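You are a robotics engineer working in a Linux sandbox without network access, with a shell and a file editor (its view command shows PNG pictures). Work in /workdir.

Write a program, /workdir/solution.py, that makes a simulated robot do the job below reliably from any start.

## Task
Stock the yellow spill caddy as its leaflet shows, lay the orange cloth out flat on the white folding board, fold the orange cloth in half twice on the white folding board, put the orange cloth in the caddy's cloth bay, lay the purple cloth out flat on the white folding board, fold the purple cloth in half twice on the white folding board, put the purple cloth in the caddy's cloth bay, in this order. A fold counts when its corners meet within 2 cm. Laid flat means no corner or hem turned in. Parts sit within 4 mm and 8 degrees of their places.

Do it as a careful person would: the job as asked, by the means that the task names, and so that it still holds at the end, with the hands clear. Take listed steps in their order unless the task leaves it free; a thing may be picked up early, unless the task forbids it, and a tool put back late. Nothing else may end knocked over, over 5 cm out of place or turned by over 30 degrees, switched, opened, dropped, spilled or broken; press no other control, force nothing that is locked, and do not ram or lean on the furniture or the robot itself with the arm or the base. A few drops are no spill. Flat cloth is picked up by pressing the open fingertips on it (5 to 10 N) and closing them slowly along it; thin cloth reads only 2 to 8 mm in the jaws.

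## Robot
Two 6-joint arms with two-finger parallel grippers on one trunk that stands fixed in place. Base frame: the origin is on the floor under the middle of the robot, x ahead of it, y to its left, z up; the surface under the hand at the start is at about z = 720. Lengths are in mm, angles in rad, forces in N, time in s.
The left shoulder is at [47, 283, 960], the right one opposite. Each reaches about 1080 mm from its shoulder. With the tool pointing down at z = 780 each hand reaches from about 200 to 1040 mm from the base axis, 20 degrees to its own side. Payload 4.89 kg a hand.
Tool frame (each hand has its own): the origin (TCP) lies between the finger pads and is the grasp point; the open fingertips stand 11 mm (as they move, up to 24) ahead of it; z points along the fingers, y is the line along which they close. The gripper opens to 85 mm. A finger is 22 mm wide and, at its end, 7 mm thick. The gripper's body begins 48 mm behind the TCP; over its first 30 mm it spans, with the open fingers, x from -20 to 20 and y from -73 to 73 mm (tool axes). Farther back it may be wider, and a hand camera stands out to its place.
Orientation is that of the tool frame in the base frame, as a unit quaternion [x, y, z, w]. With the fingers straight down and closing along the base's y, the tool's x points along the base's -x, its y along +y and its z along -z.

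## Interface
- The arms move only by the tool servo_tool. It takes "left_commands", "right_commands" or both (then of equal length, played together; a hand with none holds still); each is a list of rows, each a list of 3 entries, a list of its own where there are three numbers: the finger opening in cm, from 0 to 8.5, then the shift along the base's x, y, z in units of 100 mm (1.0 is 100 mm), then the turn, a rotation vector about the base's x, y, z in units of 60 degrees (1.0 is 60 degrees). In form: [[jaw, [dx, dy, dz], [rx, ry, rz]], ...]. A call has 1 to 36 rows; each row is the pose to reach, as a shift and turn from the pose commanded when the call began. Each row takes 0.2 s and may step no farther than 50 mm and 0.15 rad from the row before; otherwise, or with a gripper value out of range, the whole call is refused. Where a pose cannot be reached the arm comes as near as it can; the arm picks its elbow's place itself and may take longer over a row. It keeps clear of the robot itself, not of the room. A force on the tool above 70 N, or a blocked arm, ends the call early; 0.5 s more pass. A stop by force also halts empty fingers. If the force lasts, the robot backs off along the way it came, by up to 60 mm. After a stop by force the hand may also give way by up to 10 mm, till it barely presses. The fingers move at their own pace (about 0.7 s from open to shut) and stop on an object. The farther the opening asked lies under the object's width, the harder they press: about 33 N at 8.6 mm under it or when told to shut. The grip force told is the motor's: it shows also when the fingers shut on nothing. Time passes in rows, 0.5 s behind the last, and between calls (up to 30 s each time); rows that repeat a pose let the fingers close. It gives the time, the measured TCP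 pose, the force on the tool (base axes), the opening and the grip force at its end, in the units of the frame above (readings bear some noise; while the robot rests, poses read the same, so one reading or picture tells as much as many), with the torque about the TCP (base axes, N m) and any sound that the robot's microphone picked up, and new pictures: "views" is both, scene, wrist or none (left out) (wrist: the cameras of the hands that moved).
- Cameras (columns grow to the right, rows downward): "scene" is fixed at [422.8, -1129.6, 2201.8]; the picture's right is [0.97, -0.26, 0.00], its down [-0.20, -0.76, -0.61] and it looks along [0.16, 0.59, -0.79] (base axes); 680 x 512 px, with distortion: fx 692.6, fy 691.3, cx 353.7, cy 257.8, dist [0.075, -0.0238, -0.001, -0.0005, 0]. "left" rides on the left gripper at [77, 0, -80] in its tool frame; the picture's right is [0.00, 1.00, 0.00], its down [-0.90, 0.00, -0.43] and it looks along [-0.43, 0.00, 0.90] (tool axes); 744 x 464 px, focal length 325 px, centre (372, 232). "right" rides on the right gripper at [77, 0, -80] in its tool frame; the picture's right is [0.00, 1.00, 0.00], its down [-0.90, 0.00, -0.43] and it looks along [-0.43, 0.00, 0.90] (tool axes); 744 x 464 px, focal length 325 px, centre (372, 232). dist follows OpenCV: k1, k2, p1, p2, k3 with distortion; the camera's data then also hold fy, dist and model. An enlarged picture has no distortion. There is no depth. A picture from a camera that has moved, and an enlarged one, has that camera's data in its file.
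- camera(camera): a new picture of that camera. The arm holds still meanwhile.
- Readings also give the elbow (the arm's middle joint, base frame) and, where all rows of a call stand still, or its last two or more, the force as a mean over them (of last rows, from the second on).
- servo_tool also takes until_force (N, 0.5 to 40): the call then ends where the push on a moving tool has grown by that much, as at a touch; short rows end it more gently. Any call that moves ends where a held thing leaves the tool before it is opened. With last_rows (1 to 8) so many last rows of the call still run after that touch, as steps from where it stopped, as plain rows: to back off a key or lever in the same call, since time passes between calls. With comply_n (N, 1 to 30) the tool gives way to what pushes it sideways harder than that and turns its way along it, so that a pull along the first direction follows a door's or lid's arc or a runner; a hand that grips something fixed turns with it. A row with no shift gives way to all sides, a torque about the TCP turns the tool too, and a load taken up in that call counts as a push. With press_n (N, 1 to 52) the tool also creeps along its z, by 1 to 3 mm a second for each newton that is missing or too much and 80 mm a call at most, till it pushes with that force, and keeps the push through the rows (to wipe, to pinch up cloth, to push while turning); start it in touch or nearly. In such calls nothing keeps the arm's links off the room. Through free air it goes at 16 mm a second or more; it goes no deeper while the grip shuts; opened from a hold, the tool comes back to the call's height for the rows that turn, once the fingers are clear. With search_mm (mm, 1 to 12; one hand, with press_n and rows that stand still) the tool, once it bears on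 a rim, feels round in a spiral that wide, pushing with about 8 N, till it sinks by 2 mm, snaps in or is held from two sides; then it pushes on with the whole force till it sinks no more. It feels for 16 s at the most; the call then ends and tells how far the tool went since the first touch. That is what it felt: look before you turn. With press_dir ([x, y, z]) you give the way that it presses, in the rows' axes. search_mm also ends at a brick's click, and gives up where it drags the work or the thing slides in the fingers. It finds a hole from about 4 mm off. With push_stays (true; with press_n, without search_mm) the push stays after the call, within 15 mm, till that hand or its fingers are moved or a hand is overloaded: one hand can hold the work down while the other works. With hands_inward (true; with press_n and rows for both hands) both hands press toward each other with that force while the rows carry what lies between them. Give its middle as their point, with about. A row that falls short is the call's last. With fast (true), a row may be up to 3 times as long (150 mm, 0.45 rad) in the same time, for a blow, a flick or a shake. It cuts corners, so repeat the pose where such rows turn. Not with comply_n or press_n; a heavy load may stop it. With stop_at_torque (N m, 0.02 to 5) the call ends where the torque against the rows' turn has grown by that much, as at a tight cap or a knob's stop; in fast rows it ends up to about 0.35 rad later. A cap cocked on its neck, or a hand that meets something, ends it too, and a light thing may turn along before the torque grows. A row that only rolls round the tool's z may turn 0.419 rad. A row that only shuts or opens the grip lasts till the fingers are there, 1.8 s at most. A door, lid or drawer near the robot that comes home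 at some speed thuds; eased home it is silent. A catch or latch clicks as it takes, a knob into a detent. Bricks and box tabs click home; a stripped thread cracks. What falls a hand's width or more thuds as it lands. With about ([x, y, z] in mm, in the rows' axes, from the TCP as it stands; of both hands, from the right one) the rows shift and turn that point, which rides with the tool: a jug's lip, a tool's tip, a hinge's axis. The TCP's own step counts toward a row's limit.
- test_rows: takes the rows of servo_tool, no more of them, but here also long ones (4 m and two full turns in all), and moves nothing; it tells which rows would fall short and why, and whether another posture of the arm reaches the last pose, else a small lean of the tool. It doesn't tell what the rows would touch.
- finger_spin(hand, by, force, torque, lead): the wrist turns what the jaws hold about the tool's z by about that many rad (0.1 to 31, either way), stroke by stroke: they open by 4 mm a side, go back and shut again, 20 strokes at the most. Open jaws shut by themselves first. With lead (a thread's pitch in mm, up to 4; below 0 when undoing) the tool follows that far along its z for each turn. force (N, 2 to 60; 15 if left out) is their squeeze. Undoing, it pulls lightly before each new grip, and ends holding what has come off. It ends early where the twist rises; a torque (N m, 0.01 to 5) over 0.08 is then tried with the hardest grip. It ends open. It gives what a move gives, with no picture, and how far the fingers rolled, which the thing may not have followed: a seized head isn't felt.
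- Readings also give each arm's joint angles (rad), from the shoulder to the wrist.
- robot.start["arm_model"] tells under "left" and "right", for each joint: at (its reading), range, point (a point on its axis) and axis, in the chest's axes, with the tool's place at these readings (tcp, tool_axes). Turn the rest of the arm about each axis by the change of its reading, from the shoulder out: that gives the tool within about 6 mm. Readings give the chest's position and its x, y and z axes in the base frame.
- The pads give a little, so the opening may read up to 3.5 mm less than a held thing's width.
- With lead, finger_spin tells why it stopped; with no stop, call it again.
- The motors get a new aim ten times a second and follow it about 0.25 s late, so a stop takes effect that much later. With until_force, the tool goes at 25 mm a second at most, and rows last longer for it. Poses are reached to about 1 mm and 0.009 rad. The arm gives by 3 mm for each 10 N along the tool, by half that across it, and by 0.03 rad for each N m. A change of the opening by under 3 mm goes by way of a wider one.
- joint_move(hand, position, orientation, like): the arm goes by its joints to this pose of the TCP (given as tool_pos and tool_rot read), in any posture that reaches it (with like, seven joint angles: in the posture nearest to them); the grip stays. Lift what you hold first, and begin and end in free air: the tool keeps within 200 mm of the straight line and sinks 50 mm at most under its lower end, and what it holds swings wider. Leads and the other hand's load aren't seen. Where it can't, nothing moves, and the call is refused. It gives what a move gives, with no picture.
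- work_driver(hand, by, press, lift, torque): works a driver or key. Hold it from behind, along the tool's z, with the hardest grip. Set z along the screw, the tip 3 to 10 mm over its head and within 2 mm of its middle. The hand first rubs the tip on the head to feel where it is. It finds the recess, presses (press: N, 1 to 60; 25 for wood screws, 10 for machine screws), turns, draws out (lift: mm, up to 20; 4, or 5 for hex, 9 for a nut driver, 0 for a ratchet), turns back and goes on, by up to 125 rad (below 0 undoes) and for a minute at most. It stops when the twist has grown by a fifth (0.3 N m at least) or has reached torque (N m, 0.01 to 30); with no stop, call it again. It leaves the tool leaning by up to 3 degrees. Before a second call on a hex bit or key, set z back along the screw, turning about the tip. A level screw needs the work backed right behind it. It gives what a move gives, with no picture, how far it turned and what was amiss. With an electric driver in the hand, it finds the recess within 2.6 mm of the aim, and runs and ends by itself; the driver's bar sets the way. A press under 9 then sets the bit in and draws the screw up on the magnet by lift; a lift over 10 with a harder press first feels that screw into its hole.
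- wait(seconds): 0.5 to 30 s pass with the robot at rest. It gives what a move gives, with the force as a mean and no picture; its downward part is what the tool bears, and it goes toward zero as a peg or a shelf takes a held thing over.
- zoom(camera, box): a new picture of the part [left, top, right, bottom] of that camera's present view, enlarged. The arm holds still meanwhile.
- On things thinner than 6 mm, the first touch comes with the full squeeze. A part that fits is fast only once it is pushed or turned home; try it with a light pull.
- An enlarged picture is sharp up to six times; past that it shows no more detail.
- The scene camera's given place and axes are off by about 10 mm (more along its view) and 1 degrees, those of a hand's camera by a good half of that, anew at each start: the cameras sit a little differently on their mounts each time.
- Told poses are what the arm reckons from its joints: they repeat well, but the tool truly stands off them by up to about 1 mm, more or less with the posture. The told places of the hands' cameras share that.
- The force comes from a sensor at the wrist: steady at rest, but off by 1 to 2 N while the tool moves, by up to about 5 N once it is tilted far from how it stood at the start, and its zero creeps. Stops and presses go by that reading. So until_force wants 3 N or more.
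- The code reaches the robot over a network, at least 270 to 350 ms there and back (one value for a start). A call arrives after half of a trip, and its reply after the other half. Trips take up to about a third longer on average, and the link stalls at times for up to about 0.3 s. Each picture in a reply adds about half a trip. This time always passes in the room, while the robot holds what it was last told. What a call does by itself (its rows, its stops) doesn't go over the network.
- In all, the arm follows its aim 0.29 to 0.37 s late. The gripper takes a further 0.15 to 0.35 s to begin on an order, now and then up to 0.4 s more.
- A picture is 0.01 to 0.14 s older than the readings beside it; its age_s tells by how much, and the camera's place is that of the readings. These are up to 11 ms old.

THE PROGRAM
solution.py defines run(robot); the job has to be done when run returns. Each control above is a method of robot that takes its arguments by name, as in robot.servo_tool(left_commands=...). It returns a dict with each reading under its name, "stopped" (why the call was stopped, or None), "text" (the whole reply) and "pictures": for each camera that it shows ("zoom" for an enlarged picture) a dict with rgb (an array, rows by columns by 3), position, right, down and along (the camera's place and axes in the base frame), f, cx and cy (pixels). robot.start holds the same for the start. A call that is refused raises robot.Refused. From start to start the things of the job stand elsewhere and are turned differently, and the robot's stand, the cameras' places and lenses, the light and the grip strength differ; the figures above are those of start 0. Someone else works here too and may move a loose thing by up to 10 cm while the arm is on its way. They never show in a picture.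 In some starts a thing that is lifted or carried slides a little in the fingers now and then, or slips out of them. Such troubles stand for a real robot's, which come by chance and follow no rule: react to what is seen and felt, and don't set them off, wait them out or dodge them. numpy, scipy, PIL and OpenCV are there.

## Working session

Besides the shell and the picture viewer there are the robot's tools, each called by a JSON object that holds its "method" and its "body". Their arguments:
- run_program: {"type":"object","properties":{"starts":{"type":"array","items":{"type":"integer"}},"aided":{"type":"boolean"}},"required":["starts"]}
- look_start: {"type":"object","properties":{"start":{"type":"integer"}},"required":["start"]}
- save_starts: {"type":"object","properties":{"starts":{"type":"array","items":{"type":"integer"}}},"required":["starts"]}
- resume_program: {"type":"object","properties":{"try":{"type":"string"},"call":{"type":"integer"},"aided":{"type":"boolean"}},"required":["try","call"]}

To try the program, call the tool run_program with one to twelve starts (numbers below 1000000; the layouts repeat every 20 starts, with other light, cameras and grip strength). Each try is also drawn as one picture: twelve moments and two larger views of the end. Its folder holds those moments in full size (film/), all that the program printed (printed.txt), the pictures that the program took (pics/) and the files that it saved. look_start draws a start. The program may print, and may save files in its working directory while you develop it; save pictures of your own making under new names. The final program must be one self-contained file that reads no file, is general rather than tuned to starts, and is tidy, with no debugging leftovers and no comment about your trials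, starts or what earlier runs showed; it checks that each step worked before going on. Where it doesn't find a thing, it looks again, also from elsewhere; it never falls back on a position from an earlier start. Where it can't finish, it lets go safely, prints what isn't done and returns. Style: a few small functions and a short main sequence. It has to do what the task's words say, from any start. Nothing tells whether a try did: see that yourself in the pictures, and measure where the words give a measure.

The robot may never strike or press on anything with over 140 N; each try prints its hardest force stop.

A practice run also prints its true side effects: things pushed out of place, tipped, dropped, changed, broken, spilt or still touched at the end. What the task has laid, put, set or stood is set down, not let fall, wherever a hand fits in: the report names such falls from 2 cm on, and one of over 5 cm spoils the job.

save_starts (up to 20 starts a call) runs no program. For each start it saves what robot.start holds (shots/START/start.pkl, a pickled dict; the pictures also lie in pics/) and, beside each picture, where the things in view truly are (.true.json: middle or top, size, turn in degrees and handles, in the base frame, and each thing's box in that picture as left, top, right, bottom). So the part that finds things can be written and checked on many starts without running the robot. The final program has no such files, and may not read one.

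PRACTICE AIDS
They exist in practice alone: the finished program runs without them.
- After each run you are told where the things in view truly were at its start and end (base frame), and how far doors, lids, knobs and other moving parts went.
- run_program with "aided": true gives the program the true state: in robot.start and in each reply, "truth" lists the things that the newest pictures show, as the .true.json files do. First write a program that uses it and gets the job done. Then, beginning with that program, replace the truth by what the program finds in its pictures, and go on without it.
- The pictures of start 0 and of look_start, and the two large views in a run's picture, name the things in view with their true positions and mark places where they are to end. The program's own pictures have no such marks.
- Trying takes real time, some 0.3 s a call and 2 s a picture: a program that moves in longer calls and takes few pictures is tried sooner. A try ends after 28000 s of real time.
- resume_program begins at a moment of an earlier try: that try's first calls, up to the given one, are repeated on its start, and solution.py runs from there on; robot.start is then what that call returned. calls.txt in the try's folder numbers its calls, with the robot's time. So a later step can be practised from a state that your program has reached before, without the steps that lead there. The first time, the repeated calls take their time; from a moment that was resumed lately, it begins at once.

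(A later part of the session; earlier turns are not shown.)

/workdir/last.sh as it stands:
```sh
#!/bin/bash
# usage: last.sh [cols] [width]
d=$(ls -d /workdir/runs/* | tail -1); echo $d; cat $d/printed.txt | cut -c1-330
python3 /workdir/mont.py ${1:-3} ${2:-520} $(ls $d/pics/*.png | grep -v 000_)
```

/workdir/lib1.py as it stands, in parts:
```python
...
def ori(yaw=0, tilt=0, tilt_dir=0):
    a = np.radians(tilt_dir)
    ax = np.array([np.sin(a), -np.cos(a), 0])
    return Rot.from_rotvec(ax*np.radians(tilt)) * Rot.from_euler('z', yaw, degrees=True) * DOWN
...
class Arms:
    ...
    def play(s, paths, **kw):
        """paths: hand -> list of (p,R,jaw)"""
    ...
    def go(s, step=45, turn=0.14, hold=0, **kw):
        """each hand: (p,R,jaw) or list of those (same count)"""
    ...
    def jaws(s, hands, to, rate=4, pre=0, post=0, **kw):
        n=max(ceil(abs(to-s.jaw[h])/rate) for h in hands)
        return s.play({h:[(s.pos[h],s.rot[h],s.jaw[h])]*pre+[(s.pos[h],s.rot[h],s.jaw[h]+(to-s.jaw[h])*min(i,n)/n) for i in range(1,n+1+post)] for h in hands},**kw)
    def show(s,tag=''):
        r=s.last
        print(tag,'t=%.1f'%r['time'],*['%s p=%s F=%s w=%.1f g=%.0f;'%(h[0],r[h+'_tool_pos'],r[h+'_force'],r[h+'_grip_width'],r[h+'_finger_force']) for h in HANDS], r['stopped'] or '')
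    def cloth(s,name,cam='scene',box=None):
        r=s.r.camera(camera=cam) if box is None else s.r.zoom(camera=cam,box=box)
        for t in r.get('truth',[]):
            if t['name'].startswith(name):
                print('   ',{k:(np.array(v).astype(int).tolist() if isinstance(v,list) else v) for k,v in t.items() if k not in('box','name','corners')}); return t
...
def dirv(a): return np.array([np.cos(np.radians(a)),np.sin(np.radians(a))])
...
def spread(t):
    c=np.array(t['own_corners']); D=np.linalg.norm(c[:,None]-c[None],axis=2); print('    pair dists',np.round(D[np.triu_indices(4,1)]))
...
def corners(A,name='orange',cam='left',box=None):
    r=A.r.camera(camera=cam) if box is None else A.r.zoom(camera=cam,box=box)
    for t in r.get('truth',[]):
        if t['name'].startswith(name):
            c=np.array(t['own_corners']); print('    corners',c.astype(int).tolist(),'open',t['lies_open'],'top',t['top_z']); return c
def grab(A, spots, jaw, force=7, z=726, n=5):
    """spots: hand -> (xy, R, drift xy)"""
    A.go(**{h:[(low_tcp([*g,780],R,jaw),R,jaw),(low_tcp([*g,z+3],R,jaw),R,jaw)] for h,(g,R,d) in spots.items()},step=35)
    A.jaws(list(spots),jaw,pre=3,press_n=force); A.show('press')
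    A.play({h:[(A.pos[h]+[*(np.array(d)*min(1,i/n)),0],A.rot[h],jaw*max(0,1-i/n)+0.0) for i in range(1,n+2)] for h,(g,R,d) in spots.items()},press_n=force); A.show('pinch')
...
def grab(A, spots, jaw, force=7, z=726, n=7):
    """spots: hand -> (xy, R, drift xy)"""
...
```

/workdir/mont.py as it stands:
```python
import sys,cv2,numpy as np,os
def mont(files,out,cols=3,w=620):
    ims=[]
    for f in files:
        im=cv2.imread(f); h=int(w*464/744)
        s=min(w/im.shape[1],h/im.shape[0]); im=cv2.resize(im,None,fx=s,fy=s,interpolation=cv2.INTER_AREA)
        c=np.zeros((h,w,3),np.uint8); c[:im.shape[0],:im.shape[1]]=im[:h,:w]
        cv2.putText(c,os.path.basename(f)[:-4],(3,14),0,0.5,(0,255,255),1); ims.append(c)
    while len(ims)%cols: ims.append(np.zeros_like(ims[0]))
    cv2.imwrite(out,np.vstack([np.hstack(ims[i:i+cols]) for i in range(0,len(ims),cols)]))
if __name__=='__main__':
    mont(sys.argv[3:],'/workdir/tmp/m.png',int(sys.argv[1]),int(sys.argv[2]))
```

{"method": "resume_program", "body": {"try": "runs/032_start0", "call": 53, "aided": true}}

```text
start 0: the program ran to its end; ended at 167 s after 10 calls; force stops 0; side effects: none; picture: runs/033_start0/film.png
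truly, at the start (base frame, mm): spill caddy middle [798.0, -406.0, 735.0], turned -102.0 degrees; granule shaker middle [936.0, -196.0, 772.0], turned -97.0 degrees; degreaser bottle middle [741.0, -199.0, 767.0], turned -84.0 degrees; glove tube middle [620.0, -204.0, 762.0], turned -105.0 degrees; waste bag tube middle [879.0, -211.0, 762.0], turned -90.0 degrees; test strip tube middle [834.0, -180.0, 755.0], turned -93.0 degrees; bag tie tube middle [692.0, -209.0, 757.0], turned -108.0 degrees; orange cloth middle [704.0, 321.0, 736.0], its own corners [[745.0, 402.0, 721.0], [621.0, 398.0, 721.0], [648.0, 230.0, 724.0], [787.0, 245.0, 747.0]], 34% lying open; white folding board top [785.0, 30.0, 723.0], turned -90.0 degrees; caddy's cloth bay top [805.0, -376.0, 724.0], turned -102.0 degrees; purple cloth middle [919.0, 318.0, 733.0], its own corners [[958.0, 425.0, 732.0], [866.0, 414.0, 721.0], [864.0, 229.0, 721.0], [1009.0, 255.0, 721.0]], 34% lying open
truly, at the end (base frame, mm): spill caddy middle [798.0, -406.0, 735.0], turned -102.0 degrees; granule shaker middle [936.0, -196.0, 772.0], turned -97.0 degrees; degreaser bottle middle [741.0, -199.0, 767.0], turned -84.0 degrees; glove tube middle [620.0, -204.0, 762.0], turned -105.0 degrees; waste bag tube middle [879.0, -211.0, 762.0], turned -90.0 degrees; test strip tube middle [834.0, -180.0, 755.0], turned -93.0 degrees; bag tie tube middle [692.0, -209.0, 757.0], turned -108.0 degrees; orange cloth middle [757.0, 0.0, 728.0], its own corners [[683.0, 60.0, 725.0], [694.0, 57.0, 724.0], [683.0, 65.0, 730.0], [690.0, 60.0, 729.0]], 28% lying open; white folding board top [785.0, 30.0, 723.0], turned -90.0 degrees; caddy's cloth bay top [805.0, -376.0, 724.0], turned -102.0 degrees; purple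 cloth middle [919.0, 318.0, 733.0], its own corners [[958.0, 425.0, 732.0], [866.0, 414.0, 721.0], [864.0, 229.0, 721.0], [1009.0, 255.0, 721.0]], 34% lying open; spill kit leaflet middle [1116.0, -14.0, 853.0], turned -81.0 degrees
low t=147.8 l p=[525.0, 51.4, 809.3] F=[0.2, -1.9, -0.3] w=4.1 g=32; r p=[524.5, -52.4, 808.4] F=[0.3, 1.5, 0.2] w=3.2 g=31; 
    corners [[553, 56, 670], [549, 48, 675], [514, 59, 675], [530, 53, 675]] open 0.1 top 812.0
    corners [[580, 60, 655], [587, 52, 665], [559, 61, 662], [569, 58, 664]] open 0.12 top 793.0
laid t=154.6 l p=[800.0, 51.7, 756.7] F=[0.3, -1.4, 1.4] w=4.1 g=32; r p=[799.8, -51.6, 756.4] F=[-1.0, 0.8, 2.4] w=3.2 g=32; 
    corners [[687, 61, 725], [698, 58, 724], [687, 67, 729], [694, 61, 728]] open 0.23 top 760.0
    {'centre': [757, 0, 728], 'top_z': 742.0, 'own_corners': [[683, 60, 725], [694, 57, 724], [683, 65, 730], [690, 60, 729]], 'lies_open': 0.28}
    pair dists [11.  7.  8. 15.  7.  9.]
100.34829926490784
```

```bash
cd /workdir; ./last.sh 4 400 >/dev/null
```

```text
(no output)
```

View /workdir/tmp/m.png

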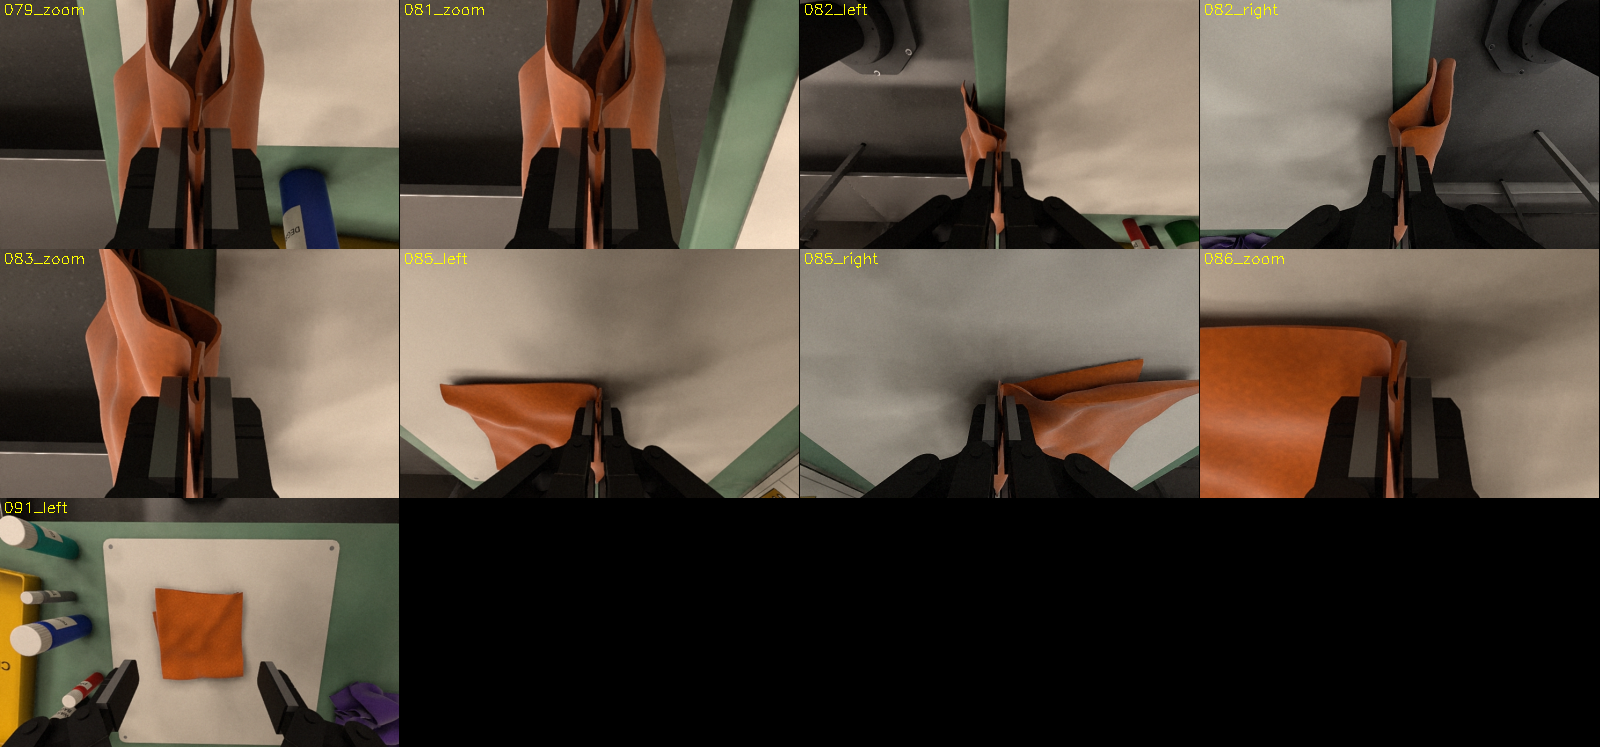

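```bash
cd /workdir; python3 -c "
import cv2,numpy as np
d='runs/033_start0/pics/'
a=cv2.resize(cv2.imread(d+'091_left.png')[140:370,255:485],(690,690),interpolation=cv2.INTER_CUBIC)
b=cv2.resize(cv2.imread(d+'085_right.png')[120:464,360:744],(770,690),interpolation=cv2.INTER_CUBIC)
c=cv2.resize(cv2.imread('runs/032_start0/pics/075_right.png')[70:300,260:490],(690,690),interpolation=cv2.INTER_CUBIC)
e=cv2.resize(cv2.imread(d+'082_right.png')[70:300,260:517],(770,690),interpolation=cv2.INTER_CUBIC)
cv2.imwrite('tmp/m.png',np.vstack([np.hstack([a,b]),np.hstack([c,e])]))"
```

```text
(no output)
```

View /workdir/tmp/m.png

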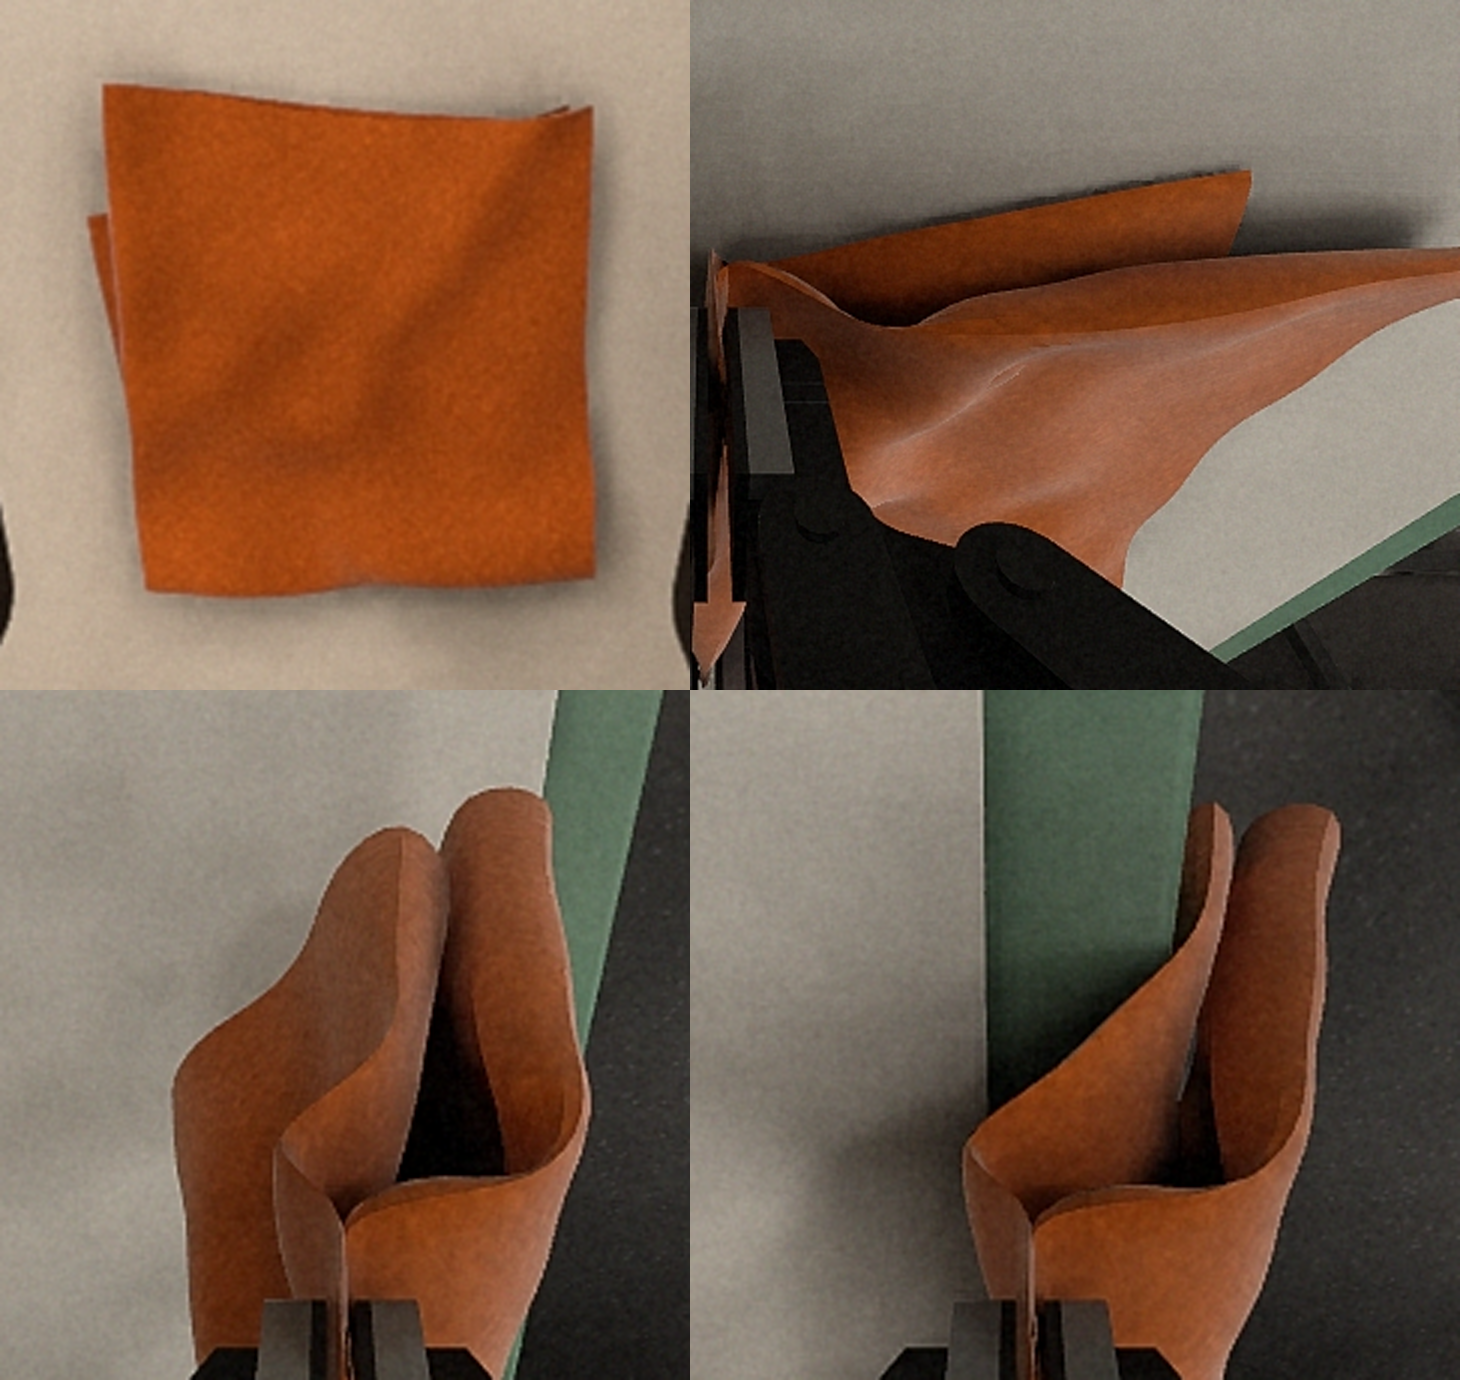

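```bash
cd /workdir; tail -2 runs/033_start0/calls.txt | tr '\n' ';'; cat lib1.py > solution.py; cat >> solution.py <<'EOF'
def run(robot):
    A = Arms(robot)
    t0=time.time(); h='right'; jaw=72
    A.go(left=([700,300,1000],ori(0),85))
    R=ori(-90); g=np.array([687+12+jaw/2,0])
    A.go(right=([*g,900],R,jaw))
    grab(A,{h:(g,R,[jaw/2-5,0])},jaw=jaw,force=10,z=732,n=9)
    corners(A,cam=h)
    P=A.pos[h]
    A.go(right=[(P+[0,0,20],None,None),(P+[10,0,200],None,None)],step=25,hold=2); A.show('hang'); corners(A,cam=h)
    B=np.array([805,-376]); u=dirv(-12); R=ori(-102)
    A.go(right=[([*(B+138*u),960],R,None),([*(B+138*u),825],R,None)],step=30,hold=1); A.show('over'); corners(A,cam=h)
    A.go(right=[([*(B+110*u),790],R,None),([*(B+92*u),765],R,None),([*(B+86*u),756],R,None)],step=12); A.show('down'); corners(A,cam=h)
    A.jaws([h],0,pre=2,press_n=4); A.show('press')
    A.play({h:[(A.pos[h]+[*(-u*jaw/2*min(1,i/9)),0],A.rot[h],jaw*min(1,i/9)) for i in range(1,12)]},press_n=4); A.show('spread'); corners(A,cam=h)
    A.go(right=(A.pos[h]+[0,0,80],None,None),step=25)
    A.go(right=([840,-440,930],ori(-102,15,78),85))
    t=A.cloth('orange',h); spread(t)
    print(time.time()-t0)
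EOF
```

```text
62 165.9 s servo_tool;63 166.2 s camera;
```

{"method": "resume_program", "body": {"try": "runs/033_start0", "call": 63, "aided": true}}

```text
start 0: the program ran to its end; ended at 205 s after 19 calls; force stops 0; side effects: none; picture: runs/034_start0/film.png
truly, at the start (base frame, mm): spill caddy middle [798.0, -406.0, 735.0], turned -102.0 degrees; granule shaker middle [936.0, -196.0, 772.0], turned -97.0 degrees; degreaser bottle middle [741.0, -199.0, 767.0], turned -84.0 degrees; glove tube middle [620.0, -204.0, 762.0], turned -105.0 degrees; waste bag tube middle [879.0, -211.0, 762.0], turned -90.0 degrees; test strip tube middle [834.0, -180.0, 755.0], turned -93.0 degrees; bag tie tube middle [692.0, -209.0, 757.0], turned -108.0 degrees; orange cloth middle [704.0, 321.0, 736.0], its own corners [[745.0, 402.0, 721.0], [621.0, 398.0, 721.0], [648.0, 230.0, 724.0], [787.0, 245.0, 747.0]], 34% lying open; white folding board top [785.0, 30.0, 723.0], turned -90.0 degrees; caddy's cloth bay top [805.0, -376.0, 724.0], turned -102.0 degrees; purple cloth middle [919.0, 318.0, 733.0], its own corners [[958.0, 425.0, 732.0], [866.0, 414.0, 721.0], [864.0, 229.0, 721.0], [1009.0, 255.0, 721.0]], 34% lying open
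truly, at the end (base frame, mm): spill caddy middle [798.0, -406.0, 735.0], turned -102.0 degrees; granule shaker middle [936.0, -196.0, 772.0], turned -97.0 degrees; degreaser bottle middle [741.0, -199.0, 767.0], turned -84.0 degrees; glove tube middle [620.0, -204.0, 762.0], turned -105.0 degrees; waste bag tube middle [879.0, -211.0, 762.0], turned -90.0 degrees; test strip tube middle [834.0, -180.0, 755.0], turned -93.0 degrees; bag tie tube middle [692.0, -209.0, 757.0], turned -108.0 degrees; orange cloth middle [893.0, -394.0, 736.0], its own corners [[870.0, -340.0, 725.0], [867.0, -346.0, 730.0], [854.0, -346.0, 725.0], [858.0, -345.0, 725.0]], 20% lying open; white folding board top [785.0, 30.0, 723.0], turned -90.0 degrees; caddy's cloth bay top [805.0, -376.0, 724.0], turned -102.0 degrees; purple cloth middle [919.0, 318.0, 733.0], its own corners [[958.0, 425.0, 732.0], [866.0, 414.0, 721.0], [864.0, 229.0, 721.0], [1009.0, 255.0, 721.0]], 34% lying open
press t=176.3 l p=[699.6, 300.2, 999.7] F=[0.2, -0.1, -0.2] w=84.8 g=0; r p=[735.6, -0.3, 741.4] F=[-0.9, 0.2, 11.1] w=73.2 g=4; 
pinch t=180.3 l p=[699.6, 300.2, 999.7] F=[-0.2, 0.0, -0.2] w=84.8 g=0; r p=[765.9, -0.0, 750.7] F=[-2.2, 0.3, 9.4] w=9.2 g=33; 
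unload t=181.9 l p=[699.8, 300.2, 999.5] F=[0.0, -0.2, 0.1] w=84.8 g=0; r p=[766.0, -0.4, 751.2] F=[0.0, 0.1, 2.9] w=9.2 g=32; 
    corners [[738, 50, 724], [743, 41, 737], [723, 50, 730], [728, 40, 730]] open 0.18 top 763.0
hang t=185.7 l p=[699.8, 300.2, 999.5] F=[0.4, -0.2, -0.5] w=84.8 g=0; r p=[775.4, -0.5, 950.0] F=[-0.1, 0.0, -0.4] w=8.9 g=30; 
    corners [[743, 42, 910], [751, 38, 928], [728, 41, 914], [734, 34, 916]] open 0.13 top 956.0
over t=191.4 l p=[699.8, 300.2, 999.5] F=[-0.1, -0.3, 0.0] w=84.8 g=0; r p=[940.5, -404.8, 825.6] F=[0.2, -0.4, 0.1] w=8.4 g=30; 
    corners [[917, -357, 785], [924, -362, 803], [903, -354, 789], [907, -363, 791]] open 0.14 top 831.0
down t=194.6 l p=[699.7, 300.2, 999.6] F=[-0.3, -0.3, -0.1] w=84.8 g=0; r p=[889.1, -393.5, 758.5] F=[0.4, -0.2, 5.6] w=8.9 g=31; 
    corners [[872, -347, 725], [871, -352, 733], [854, -346, 725], [858, -355, 725]] open 0.19 top 766.0
press t=196.7 l p=[699.7, 300.2, 999.6] F=[0.0, -0.5, 0.1] w=84.8 g=0; r p=[889.3, -394.1, 758.5] F=[0.7, 0.0, 4.7] w=8.9 g=31; 
spread t=199.9 l p=[699.9, 300.2, 999.5] F=[0.1, -0.4, -0.2] w=84.8 g=0; r p=[853.7, -386.1, 746.4] F=[0.7, -0.2, 0.9] w=72.1 g=0; 
    corners [[870, -340, 725], [866, -346, 730], [854, -346, 725], [858, -345, 725]] open 0.19 top 763.0
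    {'centre': [893, -394, 736], 'top_z': 765.0, 'own_corners': [[870, -340, 725], [867, -346, 730], [854, -346, 725], [858, -345, 725]], 'lies_open': 0.2}
    pair dists [ 8. 17. 13. 14. 10.  4.]
174.4422686100006
```

```bash
cd /workdir; ./last.sh 3 520 | head -6
```

```text
/workdir/runs/034_start0
press t=176.3 l p=[699.6, 300.2, 999.7] F=[0.2, -0.1, -0.2] w=84.8 g=0; r p=[735.6, -0.3, 741.4] F=[-0.9, 0.2, 11.1] w=73.2 g=4; 
pinch t=180.3 l p=[699.6, 300.2, 999.7] F=[-0.2, 0.0, -0.2] w=84.8 g=0; r p=[765.9, -0.0, 750.7] F=[-2.2, 0.3, 9.4] w=9.2 g=33; 
unload t=181.9 l p=[699.8, 300.2, 999.5] F=[0.0, -0.2, 0.1] w=84.8 g=0; r p=[766.0, -0.4, 751.2] F=[0.0, 0.1, 2.9] w=9.2 g=32; 
    corners [[738, 50, 724], [743, 41, 737], [723, 50, 730], [728, 40, 730]] open 0.18 top 763.0
hang t=185.7 l p=[699.8, 300.2, 999.5] F=[0.4, -0.2, -0.5] w=84.8 g=0; r p=[775.4, -0.5, 950.0] F=[-0.1, 0.0, -0.4] w=8.9 g=30; 
```

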